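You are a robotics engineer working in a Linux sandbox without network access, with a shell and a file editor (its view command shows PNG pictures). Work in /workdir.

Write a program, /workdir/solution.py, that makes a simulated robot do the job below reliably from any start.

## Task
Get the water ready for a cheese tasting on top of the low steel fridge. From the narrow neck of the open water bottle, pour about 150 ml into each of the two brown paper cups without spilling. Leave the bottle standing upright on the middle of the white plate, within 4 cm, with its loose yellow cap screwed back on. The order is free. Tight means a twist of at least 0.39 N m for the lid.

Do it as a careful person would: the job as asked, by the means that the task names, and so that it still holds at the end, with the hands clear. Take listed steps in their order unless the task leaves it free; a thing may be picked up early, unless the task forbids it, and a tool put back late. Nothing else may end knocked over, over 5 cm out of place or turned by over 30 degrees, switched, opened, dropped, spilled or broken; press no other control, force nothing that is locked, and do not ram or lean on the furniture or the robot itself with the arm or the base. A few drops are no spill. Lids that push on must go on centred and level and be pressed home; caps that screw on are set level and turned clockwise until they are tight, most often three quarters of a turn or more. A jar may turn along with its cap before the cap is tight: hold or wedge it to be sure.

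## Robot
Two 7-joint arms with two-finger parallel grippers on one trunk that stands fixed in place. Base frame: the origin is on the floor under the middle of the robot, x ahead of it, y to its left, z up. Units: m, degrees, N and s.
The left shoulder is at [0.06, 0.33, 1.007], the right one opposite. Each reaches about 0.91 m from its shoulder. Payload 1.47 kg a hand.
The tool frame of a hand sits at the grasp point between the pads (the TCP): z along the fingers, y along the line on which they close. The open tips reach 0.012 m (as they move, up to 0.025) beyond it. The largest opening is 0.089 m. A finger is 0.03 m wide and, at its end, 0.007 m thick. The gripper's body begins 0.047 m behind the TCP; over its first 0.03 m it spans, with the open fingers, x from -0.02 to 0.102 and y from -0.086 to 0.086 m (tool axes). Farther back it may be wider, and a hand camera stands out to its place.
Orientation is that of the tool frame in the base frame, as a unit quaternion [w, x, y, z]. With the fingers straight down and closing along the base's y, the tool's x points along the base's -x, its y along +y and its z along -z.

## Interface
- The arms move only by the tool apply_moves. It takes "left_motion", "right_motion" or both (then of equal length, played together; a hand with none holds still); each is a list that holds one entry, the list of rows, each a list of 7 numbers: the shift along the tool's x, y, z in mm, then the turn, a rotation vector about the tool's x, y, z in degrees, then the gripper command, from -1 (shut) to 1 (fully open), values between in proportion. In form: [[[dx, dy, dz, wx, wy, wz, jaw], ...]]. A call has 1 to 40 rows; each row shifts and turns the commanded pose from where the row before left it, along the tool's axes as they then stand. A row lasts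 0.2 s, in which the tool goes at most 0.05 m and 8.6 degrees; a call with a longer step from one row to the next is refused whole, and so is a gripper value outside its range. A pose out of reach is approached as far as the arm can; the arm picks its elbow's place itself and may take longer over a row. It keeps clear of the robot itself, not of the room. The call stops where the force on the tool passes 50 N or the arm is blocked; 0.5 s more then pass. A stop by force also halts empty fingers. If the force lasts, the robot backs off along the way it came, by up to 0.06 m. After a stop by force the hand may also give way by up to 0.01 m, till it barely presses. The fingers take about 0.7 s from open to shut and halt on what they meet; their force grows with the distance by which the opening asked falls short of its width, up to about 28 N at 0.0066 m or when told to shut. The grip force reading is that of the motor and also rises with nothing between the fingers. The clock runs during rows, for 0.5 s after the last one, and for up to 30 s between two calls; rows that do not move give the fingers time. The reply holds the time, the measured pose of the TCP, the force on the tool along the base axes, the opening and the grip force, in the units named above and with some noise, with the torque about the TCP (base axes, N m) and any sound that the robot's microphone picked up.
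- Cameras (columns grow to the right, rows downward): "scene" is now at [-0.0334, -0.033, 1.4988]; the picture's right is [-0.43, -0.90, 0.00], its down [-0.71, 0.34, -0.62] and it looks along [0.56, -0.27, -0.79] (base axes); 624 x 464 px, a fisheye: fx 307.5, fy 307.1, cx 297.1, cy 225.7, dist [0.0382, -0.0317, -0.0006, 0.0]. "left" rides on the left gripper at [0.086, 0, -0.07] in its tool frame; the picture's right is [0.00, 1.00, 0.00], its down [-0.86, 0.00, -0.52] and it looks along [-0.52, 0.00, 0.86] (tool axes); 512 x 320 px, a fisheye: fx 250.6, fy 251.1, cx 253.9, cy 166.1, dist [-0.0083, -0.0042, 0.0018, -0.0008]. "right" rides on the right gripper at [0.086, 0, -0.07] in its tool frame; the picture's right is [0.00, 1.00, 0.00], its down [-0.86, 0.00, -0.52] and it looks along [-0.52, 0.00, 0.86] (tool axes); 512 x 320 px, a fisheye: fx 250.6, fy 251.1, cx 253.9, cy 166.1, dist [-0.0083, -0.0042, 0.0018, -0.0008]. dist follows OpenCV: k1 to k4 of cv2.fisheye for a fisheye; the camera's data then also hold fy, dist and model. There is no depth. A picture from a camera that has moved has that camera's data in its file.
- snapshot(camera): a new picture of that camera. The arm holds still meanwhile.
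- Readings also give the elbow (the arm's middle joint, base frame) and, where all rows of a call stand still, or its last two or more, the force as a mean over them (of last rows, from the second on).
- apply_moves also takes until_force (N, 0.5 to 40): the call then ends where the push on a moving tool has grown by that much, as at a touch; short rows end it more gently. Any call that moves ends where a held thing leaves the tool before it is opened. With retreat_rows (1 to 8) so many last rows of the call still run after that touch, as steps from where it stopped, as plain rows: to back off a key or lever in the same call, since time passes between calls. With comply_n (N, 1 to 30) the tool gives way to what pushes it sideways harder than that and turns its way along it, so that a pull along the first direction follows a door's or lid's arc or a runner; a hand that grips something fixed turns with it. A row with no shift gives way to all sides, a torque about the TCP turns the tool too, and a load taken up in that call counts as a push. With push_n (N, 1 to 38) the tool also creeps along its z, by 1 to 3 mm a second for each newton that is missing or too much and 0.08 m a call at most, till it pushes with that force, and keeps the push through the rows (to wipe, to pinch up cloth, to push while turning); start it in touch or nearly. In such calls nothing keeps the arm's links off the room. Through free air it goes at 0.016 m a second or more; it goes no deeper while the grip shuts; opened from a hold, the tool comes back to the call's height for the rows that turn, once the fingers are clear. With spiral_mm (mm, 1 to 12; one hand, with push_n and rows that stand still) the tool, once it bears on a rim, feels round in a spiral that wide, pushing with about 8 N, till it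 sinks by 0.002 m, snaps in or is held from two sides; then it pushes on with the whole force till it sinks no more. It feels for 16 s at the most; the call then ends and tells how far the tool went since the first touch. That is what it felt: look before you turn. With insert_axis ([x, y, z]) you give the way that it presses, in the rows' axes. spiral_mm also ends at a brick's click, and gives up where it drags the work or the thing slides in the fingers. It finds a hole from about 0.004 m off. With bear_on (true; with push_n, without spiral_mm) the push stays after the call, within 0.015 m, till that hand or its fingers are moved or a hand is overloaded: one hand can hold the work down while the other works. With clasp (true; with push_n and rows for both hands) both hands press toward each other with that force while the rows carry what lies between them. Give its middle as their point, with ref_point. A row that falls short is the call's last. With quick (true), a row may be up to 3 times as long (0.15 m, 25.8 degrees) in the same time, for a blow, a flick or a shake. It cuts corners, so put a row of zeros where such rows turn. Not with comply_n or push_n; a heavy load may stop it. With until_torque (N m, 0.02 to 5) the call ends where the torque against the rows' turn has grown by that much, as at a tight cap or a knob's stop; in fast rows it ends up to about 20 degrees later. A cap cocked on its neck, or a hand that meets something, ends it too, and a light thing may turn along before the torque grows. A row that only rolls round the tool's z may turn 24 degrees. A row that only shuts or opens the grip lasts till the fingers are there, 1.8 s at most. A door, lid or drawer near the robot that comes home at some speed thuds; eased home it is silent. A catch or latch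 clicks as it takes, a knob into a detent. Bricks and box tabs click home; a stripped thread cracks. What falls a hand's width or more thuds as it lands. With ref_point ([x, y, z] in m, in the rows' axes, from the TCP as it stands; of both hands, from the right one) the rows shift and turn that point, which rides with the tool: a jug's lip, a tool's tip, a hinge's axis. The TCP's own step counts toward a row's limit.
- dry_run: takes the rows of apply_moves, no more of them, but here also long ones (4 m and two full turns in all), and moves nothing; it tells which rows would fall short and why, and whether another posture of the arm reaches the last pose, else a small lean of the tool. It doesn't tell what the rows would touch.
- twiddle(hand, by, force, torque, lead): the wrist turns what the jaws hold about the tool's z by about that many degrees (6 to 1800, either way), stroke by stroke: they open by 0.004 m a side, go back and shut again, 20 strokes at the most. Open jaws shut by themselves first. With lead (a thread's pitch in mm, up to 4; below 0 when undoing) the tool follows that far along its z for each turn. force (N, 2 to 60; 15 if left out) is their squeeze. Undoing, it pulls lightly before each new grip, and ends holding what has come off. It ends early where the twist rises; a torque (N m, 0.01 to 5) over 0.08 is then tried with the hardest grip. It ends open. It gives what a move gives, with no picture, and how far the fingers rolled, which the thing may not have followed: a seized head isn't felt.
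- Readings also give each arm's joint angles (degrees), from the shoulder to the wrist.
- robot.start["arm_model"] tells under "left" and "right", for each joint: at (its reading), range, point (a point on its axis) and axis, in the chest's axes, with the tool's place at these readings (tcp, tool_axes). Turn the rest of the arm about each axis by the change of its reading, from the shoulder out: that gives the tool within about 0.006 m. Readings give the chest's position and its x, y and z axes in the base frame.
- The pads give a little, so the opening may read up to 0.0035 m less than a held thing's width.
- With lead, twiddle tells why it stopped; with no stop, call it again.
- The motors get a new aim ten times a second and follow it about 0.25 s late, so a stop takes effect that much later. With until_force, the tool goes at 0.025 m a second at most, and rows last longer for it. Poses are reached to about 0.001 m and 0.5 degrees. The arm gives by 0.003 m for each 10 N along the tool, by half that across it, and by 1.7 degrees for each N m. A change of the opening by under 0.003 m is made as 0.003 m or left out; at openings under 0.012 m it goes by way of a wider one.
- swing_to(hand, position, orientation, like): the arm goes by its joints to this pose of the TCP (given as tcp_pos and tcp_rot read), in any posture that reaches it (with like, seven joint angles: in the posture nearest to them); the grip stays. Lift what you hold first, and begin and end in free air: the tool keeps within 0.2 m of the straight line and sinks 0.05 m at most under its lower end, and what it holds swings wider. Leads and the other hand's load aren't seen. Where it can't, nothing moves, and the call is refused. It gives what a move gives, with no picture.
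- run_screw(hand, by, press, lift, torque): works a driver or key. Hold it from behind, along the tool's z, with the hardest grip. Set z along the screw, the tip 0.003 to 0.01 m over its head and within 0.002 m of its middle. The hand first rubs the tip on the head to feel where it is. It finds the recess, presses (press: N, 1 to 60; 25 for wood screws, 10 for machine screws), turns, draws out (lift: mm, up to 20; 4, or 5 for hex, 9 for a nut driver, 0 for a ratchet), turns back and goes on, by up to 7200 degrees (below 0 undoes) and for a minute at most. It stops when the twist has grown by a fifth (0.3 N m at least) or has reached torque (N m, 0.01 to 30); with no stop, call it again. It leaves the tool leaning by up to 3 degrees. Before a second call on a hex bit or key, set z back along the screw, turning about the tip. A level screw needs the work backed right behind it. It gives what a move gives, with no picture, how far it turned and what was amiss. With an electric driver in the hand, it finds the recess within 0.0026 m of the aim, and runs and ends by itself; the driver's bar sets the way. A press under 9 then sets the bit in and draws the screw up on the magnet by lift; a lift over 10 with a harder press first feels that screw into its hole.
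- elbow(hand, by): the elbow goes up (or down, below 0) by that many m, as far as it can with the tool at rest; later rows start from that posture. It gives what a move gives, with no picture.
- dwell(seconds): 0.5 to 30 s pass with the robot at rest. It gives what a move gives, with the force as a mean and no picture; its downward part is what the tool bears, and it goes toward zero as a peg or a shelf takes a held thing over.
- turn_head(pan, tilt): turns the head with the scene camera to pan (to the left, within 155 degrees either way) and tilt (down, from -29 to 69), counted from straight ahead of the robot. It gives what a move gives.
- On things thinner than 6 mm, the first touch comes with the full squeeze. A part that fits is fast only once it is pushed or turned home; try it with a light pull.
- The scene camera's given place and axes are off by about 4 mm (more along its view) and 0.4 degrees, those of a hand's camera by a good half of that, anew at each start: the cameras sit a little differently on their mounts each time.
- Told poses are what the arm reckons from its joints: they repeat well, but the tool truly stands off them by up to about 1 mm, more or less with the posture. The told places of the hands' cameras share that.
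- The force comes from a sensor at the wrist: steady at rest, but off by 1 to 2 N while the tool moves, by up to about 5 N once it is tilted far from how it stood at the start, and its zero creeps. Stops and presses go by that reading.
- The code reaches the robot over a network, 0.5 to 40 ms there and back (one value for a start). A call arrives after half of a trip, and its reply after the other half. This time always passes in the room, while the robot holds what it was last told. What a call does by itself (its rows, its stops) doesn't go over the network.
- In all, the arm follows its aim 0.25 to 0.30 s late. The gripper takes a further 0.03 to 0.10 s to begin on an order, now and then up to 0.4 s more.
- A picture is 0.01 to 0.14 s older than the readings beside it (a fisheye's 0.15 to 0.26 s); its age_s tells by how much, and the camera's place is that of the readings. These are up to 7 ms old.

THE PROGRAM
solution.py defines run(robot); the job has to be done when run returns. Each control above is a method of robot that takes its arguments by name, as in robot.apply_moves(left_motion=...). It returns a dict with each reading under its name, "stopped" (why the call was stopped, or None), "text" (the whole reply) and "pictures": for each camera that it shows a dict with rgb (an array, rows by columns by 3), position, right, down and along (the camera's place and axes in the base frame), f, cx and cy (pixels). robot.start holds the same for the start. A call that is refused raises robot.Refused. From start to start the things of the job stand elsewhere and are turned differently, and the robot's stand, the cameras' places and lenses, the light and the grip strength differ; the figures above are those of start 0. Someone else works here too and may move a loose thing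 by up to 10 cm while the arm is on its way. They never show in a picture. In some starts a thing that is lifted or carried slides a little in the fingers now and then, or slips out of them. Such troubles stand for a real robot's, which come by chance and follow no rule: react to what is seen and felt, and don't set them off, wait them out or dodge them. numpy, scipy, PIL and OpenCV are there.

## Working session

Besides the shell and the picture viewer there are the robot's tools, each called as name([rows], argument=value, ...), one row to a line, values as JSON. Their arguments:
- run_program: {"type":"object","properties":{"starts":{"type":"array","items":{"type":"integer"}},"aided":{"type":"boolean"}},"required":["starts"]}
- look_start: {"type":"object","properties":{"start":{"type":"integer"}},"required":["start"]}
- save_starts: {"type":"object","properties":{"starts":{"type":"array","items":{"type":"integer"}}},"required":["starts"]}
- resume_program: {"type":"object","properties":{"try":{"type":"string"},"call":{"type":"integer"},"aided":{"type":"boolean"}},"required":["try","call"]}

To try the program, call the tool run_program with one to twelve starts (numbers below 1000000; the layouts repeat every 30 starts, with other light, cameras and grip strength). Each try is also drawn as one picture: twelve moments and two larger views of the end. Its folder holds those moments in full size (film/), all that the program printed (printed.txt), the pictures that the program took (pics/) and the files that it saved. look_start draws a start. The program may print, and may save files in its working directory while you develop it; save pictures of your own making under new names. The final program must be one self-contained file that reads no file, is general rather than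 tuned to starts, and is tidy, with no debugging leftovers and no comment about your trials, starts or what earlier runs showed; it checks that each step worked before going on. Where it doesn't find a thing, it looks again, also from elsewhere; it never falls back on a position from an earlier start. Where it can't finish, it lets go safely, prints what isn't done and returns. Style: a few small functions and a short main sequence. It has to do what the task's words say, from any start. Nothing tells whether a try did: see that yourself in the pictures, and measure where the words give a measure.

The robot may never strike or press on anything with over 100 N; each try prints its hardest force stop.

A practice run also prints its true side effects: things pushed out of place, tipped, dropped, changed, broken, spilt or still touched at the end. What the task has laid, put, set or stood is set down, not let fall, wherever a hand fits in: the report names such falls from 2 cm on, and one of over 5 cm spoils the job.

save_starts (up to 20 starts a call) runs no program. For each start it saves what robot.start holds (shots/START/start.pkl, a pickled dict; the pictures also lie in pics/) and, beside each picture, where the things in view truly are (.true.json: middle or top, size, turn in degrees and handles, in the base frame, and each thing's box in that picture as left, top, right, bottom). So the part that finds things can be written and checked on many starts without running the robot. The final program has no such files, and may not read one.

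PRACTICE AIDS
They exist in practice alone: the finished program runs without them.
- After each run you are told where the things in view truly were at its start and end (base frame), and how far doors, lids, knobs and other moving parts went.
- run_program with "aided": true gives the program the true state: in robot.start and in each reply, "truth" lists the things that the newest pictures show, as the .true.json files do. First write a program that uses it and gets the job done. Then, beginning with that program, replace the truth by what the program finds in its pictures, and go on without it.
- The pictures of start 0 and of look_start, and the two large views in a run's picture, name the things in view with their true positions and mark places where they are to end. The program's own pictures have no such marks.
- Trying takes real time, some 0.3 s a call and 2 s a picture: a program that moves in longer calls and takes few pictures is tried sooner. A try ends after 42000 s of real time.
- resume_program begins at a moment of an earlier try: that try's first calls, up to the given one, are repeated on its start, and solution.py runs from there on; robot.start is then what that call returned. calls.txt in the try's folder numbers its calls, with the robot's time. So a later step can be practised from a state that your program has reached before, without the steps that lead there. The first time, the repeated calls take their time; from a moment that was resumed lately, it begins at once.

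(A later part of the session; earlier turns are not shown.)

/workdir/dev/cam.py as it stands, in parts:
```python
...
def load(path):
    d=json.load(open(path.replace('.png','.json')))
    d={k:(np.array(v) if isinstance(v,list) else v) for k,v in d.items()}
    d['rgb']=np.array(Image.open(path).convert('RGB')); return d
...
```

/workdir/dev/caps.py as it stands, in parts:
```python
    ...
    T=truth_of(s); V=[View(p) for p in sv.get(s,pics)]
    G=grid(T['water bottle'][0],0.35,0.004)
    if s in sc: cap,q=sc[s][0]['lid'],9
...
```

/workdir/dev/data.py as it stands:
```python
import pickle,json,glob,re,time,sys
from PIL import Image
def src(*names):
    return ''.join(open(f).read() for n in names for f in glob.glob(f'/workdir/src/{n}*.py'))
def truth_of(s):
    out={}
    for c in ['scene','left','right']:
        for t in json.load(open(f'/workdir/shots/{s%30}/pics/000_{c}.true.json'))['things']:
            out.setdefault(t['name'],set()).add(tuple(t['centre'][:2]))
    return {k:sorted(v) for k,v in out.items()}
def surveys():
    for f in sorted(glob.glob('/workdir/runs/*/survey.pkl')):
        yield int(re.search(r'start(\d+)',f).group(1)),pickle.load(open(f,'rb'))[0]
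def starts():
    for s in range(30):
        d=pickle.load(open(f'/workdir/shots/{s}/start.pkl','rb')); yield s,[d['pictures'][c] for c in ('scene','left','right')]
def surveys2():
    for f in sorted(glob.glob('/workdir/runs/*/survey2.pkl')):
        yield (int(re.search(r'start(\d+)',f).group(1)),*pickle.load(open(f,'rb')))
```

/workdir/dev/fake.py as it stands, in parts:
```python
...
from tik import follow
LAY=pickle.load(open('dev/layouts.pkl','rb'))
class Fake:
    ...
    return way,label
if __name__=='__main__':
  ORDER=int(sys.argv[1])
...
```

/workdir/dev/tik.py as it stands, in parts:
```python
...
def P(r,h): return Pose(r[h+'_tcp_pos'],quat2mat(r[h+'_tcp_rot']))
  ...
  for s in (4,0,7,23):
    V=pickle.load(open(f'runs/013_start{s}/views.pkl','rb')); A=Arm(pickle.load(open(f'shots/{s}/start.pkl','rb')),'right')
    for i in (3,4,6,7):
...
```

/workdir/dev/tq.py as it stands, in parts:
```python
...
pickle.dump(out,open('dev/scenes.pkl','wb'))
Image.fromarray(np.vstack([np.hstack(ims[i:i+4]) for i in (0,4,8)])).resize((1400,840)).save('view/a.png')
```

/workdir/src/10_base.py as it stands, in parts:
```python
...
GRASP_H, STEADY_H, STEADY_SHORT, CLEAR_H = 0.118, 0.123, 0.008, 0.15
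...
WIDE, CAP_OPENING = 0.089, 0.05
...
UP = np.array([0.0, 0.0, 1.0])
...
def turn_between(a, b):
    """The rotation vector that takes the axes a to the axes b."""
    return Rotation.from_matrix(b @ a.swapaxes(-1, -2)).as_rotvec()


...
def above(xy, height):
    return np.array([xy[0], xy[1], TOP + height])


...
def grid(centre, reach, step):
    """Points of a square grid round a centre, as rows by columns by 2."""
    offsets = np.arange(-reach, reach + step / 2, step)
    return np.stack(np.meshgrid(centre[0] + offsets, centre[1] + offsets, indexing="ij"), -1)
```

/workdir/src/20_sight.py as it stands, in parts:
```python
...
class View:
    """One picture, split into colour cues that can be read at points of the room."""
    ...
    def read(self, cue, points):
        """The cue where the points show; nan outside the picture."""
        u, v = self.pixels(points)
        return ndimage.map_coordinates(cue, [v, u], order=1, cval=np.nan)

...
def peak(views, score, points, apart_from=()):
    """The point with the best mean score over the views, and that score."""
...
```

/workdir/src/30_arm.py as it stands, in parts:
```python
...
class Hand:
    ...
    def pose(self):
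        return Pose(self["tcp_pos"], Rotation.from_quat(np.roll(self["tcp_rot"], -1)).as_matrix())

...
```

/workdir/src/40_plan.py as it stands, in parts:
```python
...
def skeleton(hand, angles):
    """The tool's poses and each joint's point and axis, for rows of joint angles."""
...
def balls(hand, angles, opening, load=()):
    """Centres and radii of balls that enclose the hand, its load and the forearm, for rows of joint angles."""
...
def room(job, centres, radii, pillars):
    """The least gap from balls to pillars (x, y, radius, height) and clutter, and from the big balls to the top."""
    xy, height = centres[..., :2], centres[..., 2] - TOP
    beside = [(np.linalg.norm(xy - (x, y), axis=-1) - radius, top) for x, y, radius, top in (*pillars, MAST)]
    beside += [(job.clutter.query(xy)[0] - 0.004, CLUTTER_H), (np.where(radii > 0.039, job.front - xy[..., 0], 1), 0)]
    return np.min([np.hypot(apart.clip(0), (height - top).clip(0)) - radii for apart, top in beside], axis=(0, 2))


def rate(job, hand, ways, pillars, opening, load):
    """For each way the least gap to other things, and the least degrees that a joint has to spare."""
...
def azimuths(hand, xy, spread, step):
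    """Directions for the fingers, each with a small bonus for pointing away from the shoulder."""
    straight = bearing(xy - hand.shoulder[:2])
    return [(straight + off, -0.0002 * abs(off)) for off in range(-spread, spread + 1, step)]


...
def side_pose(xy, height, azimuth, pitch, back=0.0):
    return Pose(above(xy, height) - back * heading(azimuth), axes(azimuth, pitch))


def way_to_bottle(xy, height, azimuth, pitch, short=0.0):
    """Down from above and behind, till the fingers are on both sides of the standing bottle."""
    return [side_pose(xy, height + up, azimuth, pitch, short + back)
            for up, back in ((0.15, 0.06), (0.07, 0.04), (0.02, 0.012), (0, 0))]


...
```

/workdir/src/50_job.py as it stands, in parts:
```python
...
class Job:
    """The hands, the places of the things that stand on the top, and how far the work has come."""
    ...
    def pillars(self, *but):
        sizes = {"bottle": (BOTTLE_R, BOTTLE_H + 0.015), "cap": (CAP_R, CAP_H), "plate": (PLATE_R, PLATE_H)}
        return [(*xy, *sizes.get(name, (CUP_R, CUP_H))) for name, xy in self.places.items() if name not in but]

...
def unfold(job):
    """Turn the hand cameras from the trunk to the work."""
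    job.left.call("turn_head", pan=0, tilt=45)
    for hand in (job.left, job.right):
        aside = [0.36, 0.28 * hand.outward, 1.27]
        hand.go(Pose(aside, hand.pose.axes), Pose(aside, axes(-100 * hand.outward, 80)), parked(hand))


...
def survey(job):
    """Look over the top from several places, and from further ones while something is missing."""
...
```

```bash
cd /workdir && sed -i 's/^LAY=pickle/np.set_printoptions(precision=3,suppress=True,linewidth=200)\nLAY=pickle/' dev/fake.py && (python3 dev/fake.py 0 > /tmp/f0.txt & python3 dev/fake.py 1 > /tmp/f1.txt; wait); cat /tmp/f0.txt; grep '!\|FAIL\|afresh' /tmp/f1.txt
```

```text
0 reach10:20/32 pour[ -6 -35]:26/21 pour[ 19 -35]:66/22 standplate:37/40 cap62:29/51 reach0:32/29 seat:26/43 Done. 176s 0.4
1 reach10:47/32 pour[ -3 -35]:89/22 pour[ 31 -35]:66/26 standplate:35/39 Starting afresh: the right arm did not get to its place. cap62:12/65 reach0:48/4! seat:31/41 Done. 190s 0.4
2 ['reach', 'bottle'] FAIL gap -0.000 spare -99 22s 0.0
3 reach10:12/26 pour[  9 -35]:47/26 pour[ 10 -65]:22/28 standplate:31/30 cap52:34/64 reach0:46/32 seat:37/58 Done. 179s 0.4
4 reach10:15/26 pour[ 26 -35]:108/18 pour[  4 -50]:44/21 standplate:35/36 cap52:37/66 reach0:63/5! seat:21/54 Done. 174s 0.3
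5 reach10:43/24 pour[51 35]:124/29 pour[29 50]:42/46 standplate:28/37 cap52:23/20 reach0:31/33 seat:24/61 Done. 173s 0.3
6 reach10:15/42 pour[ 34 -35]:40/24 pour[12 35]:26/24 standplate:30/36 cap52:48/63 reach0:74/5! seat:22/52 Done. 175s 0.3
7 reach18:39/33 pour[ 52 -35]:104/35 pour[ 28 -35]:55/33 stand[0.43 0.16]:30/23 cap52:35/64 reach0:37/25 seat:38/45 reach10:81/17 standplate:97/18 Done. 210s 0.6
8 reach10:18/50 pour[36 35]:78/35 pour[16 35]:20/29 standplate:37/22 cap42:62/49 reach0:51/31 seat:28/72 Done. 179s 0.4
9 reach10:84/33 pour[-19 -65]:45/28 pour[  2 -50]:67/28 standplate:25/30 cap52:57/65 reach0:21/42 seat:24/60 Done. 180s 0.4
10 reach10:30/25 pour[  2 -35]:37/25 pour[  7 -35]:30/27 standplate:31/32 cap52:37/43 reach0:40/29 seat:10/52! Done. 173s 0.4
11 ['reach', 'bottle'] FAIL gap -0.000 spare -99 22s 0.0
12 ['reach', 'bottle'] FAIL gap -0.000 spare -99 22s 0.0
13 reach10:18/46 pour[ 19 -35]:78/51 pour[ 17 -35]:33/46 standplate:32/39 cap52:54/50 reach0:40/40 seat:24/60 Done. 174s 0.4
14 reach10:48/38 pour[  8 -35]:92/25 pour[-35 -65]:32/27 standplate:59/33 Starting afresh: the right arm did not get to its place. cap52:36/65 reach0:74/6! seat:22/49 Done. 190s 0.3
15 reach18:37/32 pour[ 17 -50]:118/28 pour[ 12 -50]:36/30 standplate:16/51 Starting afresh: the right arm did not get to its place. Starting afresh: the right arm did not get to its place. cap52:36/47 ['reach', 'bottle'] FAIL gap -1.000 spare 2 152s 0.5
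16 reach10:31/24 pour[  1 -35]:44/16 pour[ 18 -35]:56/17 standplate:18/34 cap52:35/64 reach0:46/33 seat:34/59 Done. 177s 0.3
17 ['reach', 'bottle'] FAIL gap -0.000 spare -99 22s 0.0
18 reach10:21/35 pour[34 50]:70/30 pour[23 50]:39/32 standplate:15/39 Starting afresh: the right arm did not get to its place. Starting afresh: the right arm did not get to its place. cap52:41/65 ['reach', 'bottle'] FAIL gap -1.000 spare 2 152s 0.4
19 reach10:35/31 pour[ -4 -35]:91/18 pour[ 22 -35]:65/20 standplate:11/43! Starting afresh: the right arm did not get to its place. Starting afresh: the right arm did not get to its place. cap52:44/63 ['reach', 'bottle'] FAIL gap -1.000 spare 2 149s 0.4
20 reach10:36/14 pour[ 15 -35]:94/18 pour[ 33 -35]:63/19 standplate:40/26 cap42:8/37! reach0:43/5! seat:17/54 Done. 170s 0.4
21 reach18:35/51 pour[ 31 -35]:33/26 pour[ 30 -35]:64/27 standplate:46/40 cap52:35/65 reach0:46/32 seat:36/59 Done. 183s 0.3
22 ['reach', 'bottle'] FAIL gap -0.000 spare -99 22s 0.0
23 reach18:59/31 pour[ 20 -35]:84/17 pour[ 46 -65]:61/21 standplate:26/31 Starting afresh: the right arm did not get to its place. Starting afresh: the right arm did not get to its place. cap42:30/56 ['reach', 'bottle'] FAIL gap -1.000 spare 3 152s 0.5
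24 reach10:51/35 pour[30 35]:87/33 pour[ 9 35]:72/32 standplate:11/31! Starting afresh: the right arm did not get to its place. Starting afresh: the right arm did not get to its place. cap52:37/63 ['reach', 'bottle'] FAIL gap -1.000 spare 0 153s 0.4
25 reach10:85/25 pour[ 22 -35]:132/19 pour[ 16 -50]:49/21 standplate:45/37 cap52:31/63 reach0:74/5! seat:22/52 Done. 174s 0.3
26 reach10:75/16 pour[  4 -35]:119/17 pour[ 5 35]:26/10! standplate:14/24 Starting afresh: the right arm did not get to its place. Starting afresh: the right arm did not get to its place. cap52:74/39 ['reach', 'bottle'] FAIL gap -1.000 spare 2 152s 0.3
27 reach10:75/31 pour[19 35]:77/40 pour[51 65]:59/7! stand[0.53 0.01]:26/33 Starting afresh: the right arm did not get to its place. cap52:50/65 ['reach', 'bottle'] FAIL gap -0.065 spare 3 147s 0.3
28 reach10:43/6! pour[ -4 -35]:76/15 pour[ 29 -35]:64/20 standplate:44/31 cap52:68/64 reach0:46/7! seat:33/59 Done. 178s 0.4
29 reach10:18/38 pour[  7 -35]:60/18 pour[  0 -50]:44/22 standplate:28/28 cap52:77/65 reach0:46/33 seat:33/58 Done. 184s 0.4
1 reach10:47/32 pour[ 31 -35]:109/49 pour[  7 -35]:60/18 standplate:49/21 Starting afresh: the right arm did not get to its place. cap62:12/65 reach0:48/4! seat:31/41 Done. 190s 0.4
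2 ['reach', 'bottle'] FAIL gap -0.000 spare -99 22s 0.0
5 reach10:43/24 pour[39 35]:37/35 pour[21 35]:66/21 standplate:27/19 Starting afresh: the right arm did not get to its place. cap52:23/20 reach0:74/6! seat:23/61 Done. 186s 0.3
7 reach18:39/33 pour[ 28 -35]:63/33 pour[ 52 -35]:73/34 stand[0.43 0.19]:36/24 cap52:34/64 reach0:37/24 seat:33/59 Starting afresh: the right arm did not get to its place. reach10:87/16 standplate:97/18 Done. 210s 0.6
8 reach10:18/50 pour[ 26 -65]:45/21 pour[36 35]:61/21 standplate:28/28 cap42:62/49 reach0:34/36 seat:33/72 Starting afresh: the right arm did not get to its place. Done. 182s 0.4
9 reach10:84/33 pour[52 35]:78/34 pour[21 35]:66/28 stand[ 0.48 -0.05]:26/25 cap52:57/65 reach0:44/11! seat:36/60 Starting afresh: the right arm did not get to its place. reach10:97/26 standplate:115/27 Done. 221s 0.4
10 reach10:30/25 pour[  7 -35]:34/36 pour[12 35]:49/18 standplate:11/20! cap52:37/43 reach0:61/8! seat:24/58 Done. 179s 0.3
11 ['reach', 'bottle'] FAIL gap -0.000 spare -99 22s 0.0
12 ['reach', 'bottle'] FAIL gap -0.000 spare -99 22s 0.0
15 reach18:37/32 pour[ 42 -65]:37/27 pour[37 35]:58/27 stand[0.52 0.01]:26/29 Starting afresh: the right arm did not get to its place. cap52:18/65 ['reach', 'bottle'] FAIL gap -0.065 spare 3 147s 0.4
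16 reach10:31/24 pour[ 18 -35]:64/35 pour[  1 -35]:55/16 standplate:14/14 cap52:35/64 reach0:16/42 seat:28/58 Starting afresh: the right arm did not get to its place. Done. 179s 0.3
17 ['reach', 'bottle'] FAIL gap -0.000 spare -99 22s 0.0
18 reach10:21/35 pour[ 13 -35]:65/30 pour[44 35]:47/28 standplate:27/35 cap52:41/65 reach0:17/43 seat:27/59 Starting afresh: the right arm did not get to its place. Done. 184s 0.4
19 reach10:35/31 pour[ 22 -35]:107/44 pour[46 35]:53/30 stand[0.47 0.16]:26/21 Starting afresh: the right arm did not get to its place. cap52:39/62 reach0:39/7! seat:37/59 reach10:72/30 standplate:112/18 Starting afresh: the left arm did not get to its place. Done. 224s 0.4
20 reach10:36/14 pour[ 33 -35]:100/27 pour[ 15 -35]:56/19 standplate:40/23 cap42:8/37! reach0:43/5! seat:17/54 Done. 172s 0.4
22 ['reach', 'bottle'] FAIL gap -0.000 spare -99 22s 0.0
23 reach18:59/31 pour[36 50]:65/35 pour[ 20 -50]:74/21 stand[0.52 0.13]:45/24 Starting afresh: the right arm did not get to its place. Starting afresh: the right arm did not get to its place. Starting afresh: the right arm did not get to its place. Starting afresh: the right arm did not get to its place. Starting afresh: the right arm did not get to its place. Starting afresh: the right arm did not get to its place. Starting afresh: the right arm did not get to its place. Not done: cap screwed on, bottle on the plate 186s 0.5
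24 reach10:51/35 pour[-1 35]:29/22 pour[30 35]:29/25 standplate:16/33 Starting afresh: the right arm did not get to its place. Starting afresh: the right arm did not get to its place. cap52:37/63 ['reach', 'bottle'] FAIL gap -1.000 spare 0 153s 0.4
25 reach10:85/25 pour[  6 -50]:70/32 pour[ 22 -35]:59/19 standplate:40/23 cap52:31/63 reach0:74/5! seat:22/52 Done. 175s 0.3
26 reach10:75/16 pour[25 35]:39/19 pour[24 35]:54/15 standplate:22/9! cap52:74/39 reach0:41/5! seat:18/52 Done. 177s 0.3
27 reach10:75/31 pour[51 65]:34/13 pour[19 35]:41/33 stand[0.53 0.01]:37/32 Starting afresh: the right arm did not get to its place. cap52:50/65 ['reach', 'bottle'] FAIL gap -0.065 spare 3 148s 0.3
28 reach10:43/6! pour[ 29 -35]:95/20 pour[ -4 -50]:55/21 standplate:50/24 cap52:68/64 reach0:57/6! seat:20/43 Done. 175s 0.4
```

```bash
cd /workdir && cat > dev/f2.py <<'E'
import sys; sys.path.insert(0,'dev')
import fake; from fake import *
fake.ORDER=0
for n in (2,11,12,17,22,3,28):
    L=fake.L=LAY[n]; F=Fake(n); job=Job(F); unfold(job); survey(job); hand=job.right; xy=job.places['bottle']
    print(n,xy,L['cups'],L['front'],np.round(hand['joint angles']))
    for pitch in (10,18,26):
        az=[a for a,_ in azimuths(hand,xy,72,8)]
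        W=[way_to_bottle(xy,GRASP_H,a,pitch) for a in az]
        g,sp=rate(job,hand,W,job.pillars('bottle'),WIDE,())
        print('  ',pitch,' '.join(f'{a:.0f}:{x*1000:.0f}/{s:.0f}' for a,x,s in zip(az,g,sp)))
E
python3 dev/f2.py
```

```text
2 [0.522 0.099] [array([ 0.543, -0.026]), array([0.843, 0.045])] 0.4700000000000002 [-11. -49.  -5. 106.  21.  85. -31.]
   10 -29:-65/11 -21:-65/11 -13:-65/13 -5:-65/18 3:-65/28 11:-65/40 19:-32/38 27:-5/22 35:-8/0 43:-9/0 51:-8/2 59:-11/17 67:-14/27 75:-15/34 83:-15/39 91:-15/42 99:-15/45 107:-15/47 115:-15/48
   18 -29:-65/19 -21:-65/19 -13:-65/22 -5:-65/27 3:-65/38 11:-65/43 19:-33/41 27:-1/40 35:-4/40 43:-5/0 51:-3/7 59:-0/25 67:-1/36 75:-1/42 83:-0/46 91:-0/49 99:-0/50 107:-0/51 115:-0/52
   26 -29:-65/26 -21:-65/27 -13:-65/30 -5:-65/36 3:-65/45 11:-65/47 19:-35/45 27:3/44 35:1/42 43:1/27 51:2/18 59:5/39 67:9/47 75:9/50 83:10/52 91:13/55 99:14/57 107:13/57 115:10/52
11 [0.59  0.052] [array([ 0.507, -0.295]), array([ 0.574, -0.058])] 0.41800000000000015 [-10. -49.  -6. 106.  20.  84. -30.]
   10 -36:-65/16 -28:-65/15 -20:-65/17 -12:-65/21 -4:-65/30 4:-65/41 12:-42/40 20:-13/0 28:-13/38 36:-13/0 44:-12/0 52:-15/20 60:-15/30 68:-15/36 76:-15/41 84:-15/44 92:-15/47 100:-15/49 108:-15/51
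   18 -36:-65/23 -28:-65/24 -20:-65/26 -12:-65/31 -4:-65/40 4:-65/45 12:-38/43 20:-8/42 28:-8/42 36:-8/0 44:-7/12 52:-3/28 60:-1/38 68:-1/44 76:-1/48 84:-0/50 92:-1/52 100:-1/53 108:-1/48
   26 -36:-65/31 -28:-65/32 -20:-65/35 -12:-65/40 -4:-65/49 4:-65/48 12:-27/47 20:-2/46 28:-2/38 36:-2/0 44:-1/25 52:3/43 60:9/50 68:9/52 76:10/54 84:11/57 92:9/59 100:9/58 108:5/44
12 [ 0.432 -0.007] [array([ 0.417, -0.13 ]), array([ 0.624, -0.363])] 0.3700000000000001 [ 17. -53. -12. 107.   0.  81. -14.]
   10 -31:-50/28 -23:-50/29 -15:-50/31 -7:-50/31 1:-41/27 9:-43/21 17:-65/17 25:-20/14 33:-10/13 41:-11/12 49:-13/12 57:-15/13 65:-15/16 73:-15/21 81:-15/27 89:-15/34 97:-15/40 105:-15/44 113:-15/48
   18 -31:-50/37 -23:-50/38 -15:-50/39 -7:-49/34 1:-31/28 9:-33/23 17:-34/19 25:-6/16 33:-5/14 41:-3/13 49:-1/14 57:-1/16 65:-1/19 73:-0/24 81:-0/30 89:-0/36 97:-0/42 105:-1/48 113:-1/51
   26 -31:-50/45 -23:-50/45 -15:-50/42 -7:-35/36 1:-15/31 9:-12/26 17:-0/22 25:-1/19 33:0/17 41:3/17 49:7/17 57:9/20 65:9/23 73:11/27 81:14/33 89:13/38 97:10/44 105:9/50 113:9/52
17 [ 0.546 -0.045] [array([ 0.438, -0.077]), array([ 0.751, -0.078])] 0.3660000000000001 [  9. -51. -10. 107.   7.  81. -19.]
   10 -42:-65/28 -34:-65/28 -26:-65/30 -18:-65/33 -10:-65/34 -2:-65/31 6:-53/28 14:-15/26 22:-15/25 30:-15/25 38:-15/26 46:-15/27 54:-12/30 62:-13/35 70:-13/39 78:-13/43 86:-13/47 94:-11/49 102:-5/44
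   18 -42:-65/36 -34:-65/38 -26:-65/40 -18:-65/41 -10:-65/38 -2:-65/35 6:-29/32 14:-0/29 22:-0/28 30:-1/27 38:-1/27 46:-2/30 54:-6/34 62:-8/39 70:-8/43 78:-8/47 86:-8/50 94:-6/46 102:-2/41
   26 -42:-65/45 -34:-65/47 -26:-65/47 -18:-65/45 -10:-65/42 -2:-44/39 6:-0/35 14:11/32 22:10/30 30:9/30 38:9/31 46:3/35 54:-1/40 62:-2/43 70:-2/47 78:-2/50 86:-2/47 94:-1/0 102:2/0
22 [0.474 0.054] [array([ 0.48 , -0.064]), array([ 0.755, -0.132])] 0.3700000000000001 [ -7. -49.  -6. 106.  18.  84. -29.]
   10 -29:-65/9 -21:-65/10 -13:-65/13 -5:-64/20 3:-65/31 11:-65/33 19:-38/31 27:-12/20 35:-13/28 43:-13/0 51:-11/0 59:-14/17 67:-15/25 75:-15/32 83:-15/36 91:-15/39 99:-15/40 107:-15/41 115:-15/42
   18 -29:-65/17 -21:-65/19 -13:-65/22 -5:-65/29 3:-65/38 11:-65/37 19:-18/35 27:-7/33 35:-7/30 43:-7/0 51:-6/13 59:-2/25 67:-1/34 75:-1/40 83:-0/43 91:-0/45 99:-0/46 107:-1/46 115:-1/46
   26 -29:-65/25 -21:-65/27 -13:-65/31 -5:-65/37 3:-65/44 11:-65/41 19:-7/39 27:-2/36 35:-2/34 43:-2/32 51:-0/22 59:4/38 67:9/41 75:9/44 83:10/47 91:13/50 99:11/52 107:9/51 115:9/50
3 [ 0.504 -0.033] [array([ 0.515, -0.175]), array([ 0.669, -0.113])] 0.42200000000000015 [ -5. -49.  -7. 106.  17.  83. -28.]
   10 -38:-65/12 -30:-65/13 -22:-65/17 -14:-65/23 -6:-65/33 2:-65/30 10:-27/28 18:11/16 26:6/22 34:3/20 42:3/0 50:-1/0 58:-5/23 66:-13/30 74:-15/35 82:-15/37 90:-15/39 98:-15/39 106:-15/39
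   18 -38:-65/20 -30:-65/22 -22:-65/26 -14:-65/32 -6:-65/37 2:-65/34 10:-10/30 18:13/27 26:9/24 34:7/22 42:7/0 50:7/23 58:4/32 66:2/38 74:-0/42 82:-0/44 90:-0/44 98:-0/44 106:-0/43
   26 -38:-65/29 -30:-65/31 -22:-65/35 -14:-65/40 -6:-65/41 2:-60/36 10:2/32 18:15/29 26:12/28 34:10/26 42:11/23 50:14/36 58:14/39 66:14/41 74:14/46 82:14/50 90:14/51 98:14/49 106:14/47
28 [ 0.496 -0.189] [array([ 0.526, -0.36 ]), array([ 0.622, -0.14 ])] 0.3660000000000001 [ -1. -50.  -8. 107.  13.  82. -25.]
   10 -54:-65/17 -46:-65/18 -38:-65/21 -30:-65/25 -22:-65/23 -14:-65/17 -6:-38/12 2:59/10 10:51/8 18:43/6 26:38/6 34:34/8 42:33/13 50:29/19 58:23/25 66:11/31 74:1/38 82:-5/44 90:-8/51
   18 -54:-65/25 -46:-65/27 -38:-65/29 -30:-65/30 -22:-65/24 -14:-65/19 -6:-12/15 2:59/11 10:51/9 18:45/8 26:39/9 34:36/12 42:35/16 50:34/21 58:29/27 66:21/33 74:13/39 82:8/45 90:6/52
   26 -54:-65/34 -46:-65/36 -38:-65/37 -30:-65/31 -22:-65/26 -14:-41/21 -6:11/17 2:60/15 10:52/13 18:46/12 26:41/13 34:38/16 42:38/20 50:39/24 58:36/30 66:33/35 74:27/41 82:23/47 90:22/52
```

```bash
cd /workdir && cat > dev/f3.py <<'E'
import sys; sys.path.insert(0,'dev')
import fake; from fake import *
fake.ORDER=0
rng=np.random.default_rng(0)
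def solve(hand,pose,angles,n=60):
    low,high=hand.model['range'].T
    for _ in range(n):
        tool, points, spins = skeleton(hand, angles)
        miss = np.hstack([pose.position - tool.position, 0.25 * turn_between(tool.axes, pose.axes)])
        effect = np.dstack([np.cross(spins, tool.position[:, None] - points), 0.25 * spins])
        step = (effect @ np.linalg.solve(effect.swapaxes(1, 2) @ effect + 1e-3 * np.eye(6), miss[..., None]))[...,0]
        angles = np.clip(angles + np.degrees(step/np.maximum(1,np.abs(step).max(1,keepdims=True)/0.4)),low+12,high-12)
    return angles[np.linalg.norm(miss,axis=1)<0.001]
if __name__=='__main__':
  for n in (2,11,12,17,22):
    L=fake.L=LAY[n]; F=Fake(n); job=Job(F); unfold(job); survey(job); xy=job.places['bottle']
    for hand in (job.right,job.left):
      for pitch in (10,18):
        res=[]
        for a,_ in azimuths(hand,xy,72,8):
            q=solve(hand,side_pose(xy,GRASP_H,a,pitch),hand['joint angles']+rng.normal(0,50,(60,7)),30)
            if not len(q): continue
            g=room(job,*balls(hand,q,WIDE),job.pillars('bottle')); k=g.argmax(); P=skeleton(hand,q[k:k+1])[1][0]
            res.append((round(g[k]*1000),round(a),np.round(q[k]).astype(int).tolist(),P[3].round(2).tolist()))
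        print(n,hand.side,pitch,sorted(res)[-1],' '.join(f'{r[1]}:{r[0]}' for r in res))
E
python3 dev/f3.py
```

```text
2 right 10 (30, -29, [39, 42, 37, 89, -97, 104, 126], [0.22, -0.16, 1.2]) -29:30 -21:25 -13:21 -5:19 3:17 11:8 19:0 27:-5 35:-8 43:-9 51:-8 59:-11 67:-13 75:-15 83:-15 91:-15 99:-15 107:-15 115:-15
2 right 18 (30, -29, [41, 38, 33, 89, -88, 96, 124], [0.2, -0.17, 1.21]) -29:30 -21:25 -13:21 -5:18 3:17 11:10 19:3 27:-1 35:-4 43:-5 51:-3 59:0 67:-1 75:-1 83:0 91:0 99:0 107:0 115:0
2 left 10 (61, -75, [-71, 14, 78, 136, 91, 58, -140], [0.14, 0.39, 1.29]) -99:55 -91:55 -83:55 -75:61 -67:59 -59:53 -51:46 -43:40 -35:33 -27:28 -19:24 -11:20 -3:18 5:14 13:5 21:-2 29:-6 37:-9 45:-9
2 left 18 (69, -83, [-72, 106, 96, 131, -60, 41, -39], [0.2, 0.58, 0.93]) -99:56 -91:63 -83:69 -75:66 -67:60 -59:53 -51:46 -43:40 -35:34 -27:28 -19:24 -11:20 -3:18 5:15 13:7 21:1 29:-2 37:-4 45:-4
11 right 10 (9, -36, [67, 41, -13, 83, -73, 82, 122], [0.16, -0.12, 1.19]) -36:9 -28:5 -20:3 -12:2 -4:-6 4:-11 12:-13 20:-13 28:-13 36:-13 44:-12 52:-15 60:-15 68:-15 76:-15 84:-15 92:-15 100:-15 108:-15
11 right 18 (9, -36, [25, 47, 48, 82, -99, 104, 121], [0.26, -0.19, 1.18]) -36:9 -28:5 -20:3 -12:2 -4:-3 4:-7 12:-8 20:-8 28:-7 36:-8 44:-7 52:-3 60:-1 68:-1 76:-1 84:0 92:-1 100:-1 108:-1
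11 left 10 (56, -100, [-123, -87, 87, 103, 163, 145, -100], [0.26, 0.11, 1.02]) -100:56 -92:51 -84:45 -76:38 -68:31 -60:25 -52:18 -44:13 -36:8 -28:5 -20:3 -12:1 -4:-6 4:-12 12:-13 20:-13 28:-13 36:-13 44:-13
11 left 18 (56, -100, [-123, -92, 79, 102, 163, 145, -97], [0.26, 0.11, 1.01]) -100:56 -92:51 -84:45 -76:38 -68:31 -60:25 -52:19 -44:13 -36:8 -28:5 -20:3 -12:2 -4:-3 4:-7 12:-8 20:-8 28:-8 36:-8 44:-7
12 right 10 (19, -31, [16, 29, 62, 119, -89, 112, 139], [0.2, -0.24, 1.25]) -31:19 -23:16 -15:15 -7:7 1:-1 9:-6 17:-10 25:-11 33:-10 41:-11 49:-13 57:-15 65:-15 73:-15 81:-15 89:-15 97:-15 105:-15 113:-15
12 right 18 (19, -31, [84, 43, -20, 92, 121, -77, -51], [0.1, -0.1, 1.19]) -31:19 -23:16 -15:15 -7:9 1:2 9:-2 17:-5 25:-6 33:-5 41:-3 49:-1 57:-1 65:-1 73:0 81:0 89:0 97:0 105:-1 113:-1
12 left 10 (55, -82, [117, -66, -79, 143, 76, 3, -143], [0.23, 0.54, 1.14]) -114:54 -106:55 -98:55 -90:55 -82:55 -74:49 -66:43 -58:36 -50:30 -42:25 -34:20 -26:17 -18:15 -10:11 -2:2 6:-4 14:-9 22:-11 30:-11
12 left 18 (67, -98, [-41, 77, 94, 103, 163, -39, 114], [0.31, 0.48, 1.07]) -114:54 -106:61 -98:67 -90:63 -82:56 -74:49 -66:43 -58:36 -50:30 -42:25 -34:20 -26:17 -18:15 -10:12 -2:5 6:-1 14:-4 22:-6 30:-6
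17 right 10 (-5, 102, [126, -104, -82, 110, -33, 53, -66], [0.27, -0.53, 0.94]) -42:-13 -34:-13 -26:-13 -18:-14 -10:-15 -2:-15 6:-15 14:-15 22:-15 30:-15 38:-15 46:-15 54:-12 62:-13 70:-13 78:-13 86:-13 94:-11 102:-5
17 right 18 (0, 22, [-5, 18, 48, 144, 27, -56, -24], [0.19, -0.3, 1.27]) -42:-8 -34:-8 -26:-7 -18:-5 -10:-1 -2:-1 6:-1 14:0 22:0 30:-1 38:-1 46:-2 54:-6 62:-8 70:-8 78:-8 86:-8 94:-6 102:-2
17 left 10 (15, -110, [63, 106, -104, 99, -162, 142, -77], [0.23, 0.1, 0.94]) -110:15 -102:10 -94:6 -86:4 -78:3 -70:-5 -62:-11 -54:-13 -46:-13 -38:-13 -30:-13 -22:-12 -14:-15 -6:-15 2:-15 10:-15 18:-15 26:-15 34:-15
17 left 18 (15, -110, [-114, -91, 80, 98, 163, 142, -97], [0.23, 0.08, 1.01]) -110:15 -102:10 -94:6 -86:4 -78:3 -70:-2 -62:-6 -54:-8 -46:-8 -38:-8 -30:-8 -22:-6 -14:-2 -6:-1 2:-1 10:0 18:0 26:-1 34:-1
22 right 10 (17, -29, [-86, -29, 148, 106, -68, 78, 129], [0.07, -0.15, 1.24]) -29:17 -21:13 -13:10 -5:9 3:3 11:-5 19:-10 27:-12 35:-13 43:-13 51:-11 59:-14 67:-15 75:-15 83:-15 91:-15 99:-15 107:-15 115:-15
22 right 18 (17, -29, [103, 29, -44, 107, -58, 69, 122], [0.06, -0.15, 1.25]) -29:17 -21:13 -13:10 -5:9 3:5 11:-1 19:-5 27:-7 35:-7 43:-7 51:-6 59:-2 67:-1 75:-1 83:0 91:0 99:0 107:-1 115:-1
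22 left 10 (55, -82, [86, 3, -78, 139, 98, 74, -139], [0.11, 0.31, 1.3]) -106:48 -98:54 -90:55 -82:55 -74:52 -66:45 -58:39 -50:32 -42:26 -34:20 -26:16 -18:12 -10:10 -2:8 6:-1 14:-7 22:-11 30:-13 38:-13
22 left 18 (61, -90, [-65, 8, 76, 133, 79, 64, -131], [0.13, 0.36, 1.3]) -106:48 -98:54 -90:61 -82:59 -74:52 -66:45 -58:39 -50:32 -42:26 -34:20 -26:16 -18:12 -10:10 -2:9 6:2 14:-3 22:-6 30:-7 38:-7
```

```bash
cd /workdir && cat > dev/tprof.py <<'E'
import sys; sys.path.insert(0,'dev')
from data import *
exec(src('10','20'))
ims=[]
for s,idx in ((0,6),(0,7),(7,7),(23,7),(4,6)):
    V=pickle.load(open(f'runs/013_start{s}/views.pkl','rb')); n,c,r,p=V[idx+1]; v=View(p)
    B=np.array([t for t in r['truth'] if t['name']=='water bottle'][0]['centre'][:2]); B=peak([v],partial(ring_score,foot=0),grid(B,0.006,0.0005))[0]
    d=B-v.position[:2]; d/=np.linalg.norm(d); side=np.array([d[1],-d[0],0])
    H,S=np.meshgrid(np.arange(0.22,0.05,-0.0004),np.arange(-0.045,0.045,0.0004),indexing='ij')
    P=above(B,0)+S[...,None]*side+H[...,None]*UP
    im=np.nan_to_num(np.dstack([v.read(p['rgb'][...,k].astype(float),P) for k in range(3)])).astype(np.uint8).copy()
    for h in (0.10,0.12,0.14,0.16,0.18): im[int((0.22-h)/0.0004),::8]=(255,0,0); cv2.putText(im,str(h),(0,int((0.22-h)/0.0004)),0,0.35,(255,255,0))
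    for x in (-0.032,0.032): im[::8,int((x+0.045)/0.0004)]=(0,255,0)
    ims.append(im)
im=np.hstack(ims)
V=pickle.load(open(f'runs/013_start7/views.pkl','rb')); pk=[v for v in V if v[1]=='right'][7][3]['rgb']
V=pickle.load(open(f'runs/013_start0/views.pkl','rb')); pk2=[v for v in V if v[1]=='right'][7][3]['rgb']
low=np.hstack([pk,pk2]); low=np.pad(low,((0,0),(0,im.shape[1]-low.shape[1]),(0,0)))
Image.fromarray(np.vstack([im,low])).save('view/a.png')
E
python3 dev/tprof.py
```

```text
(no output)
```

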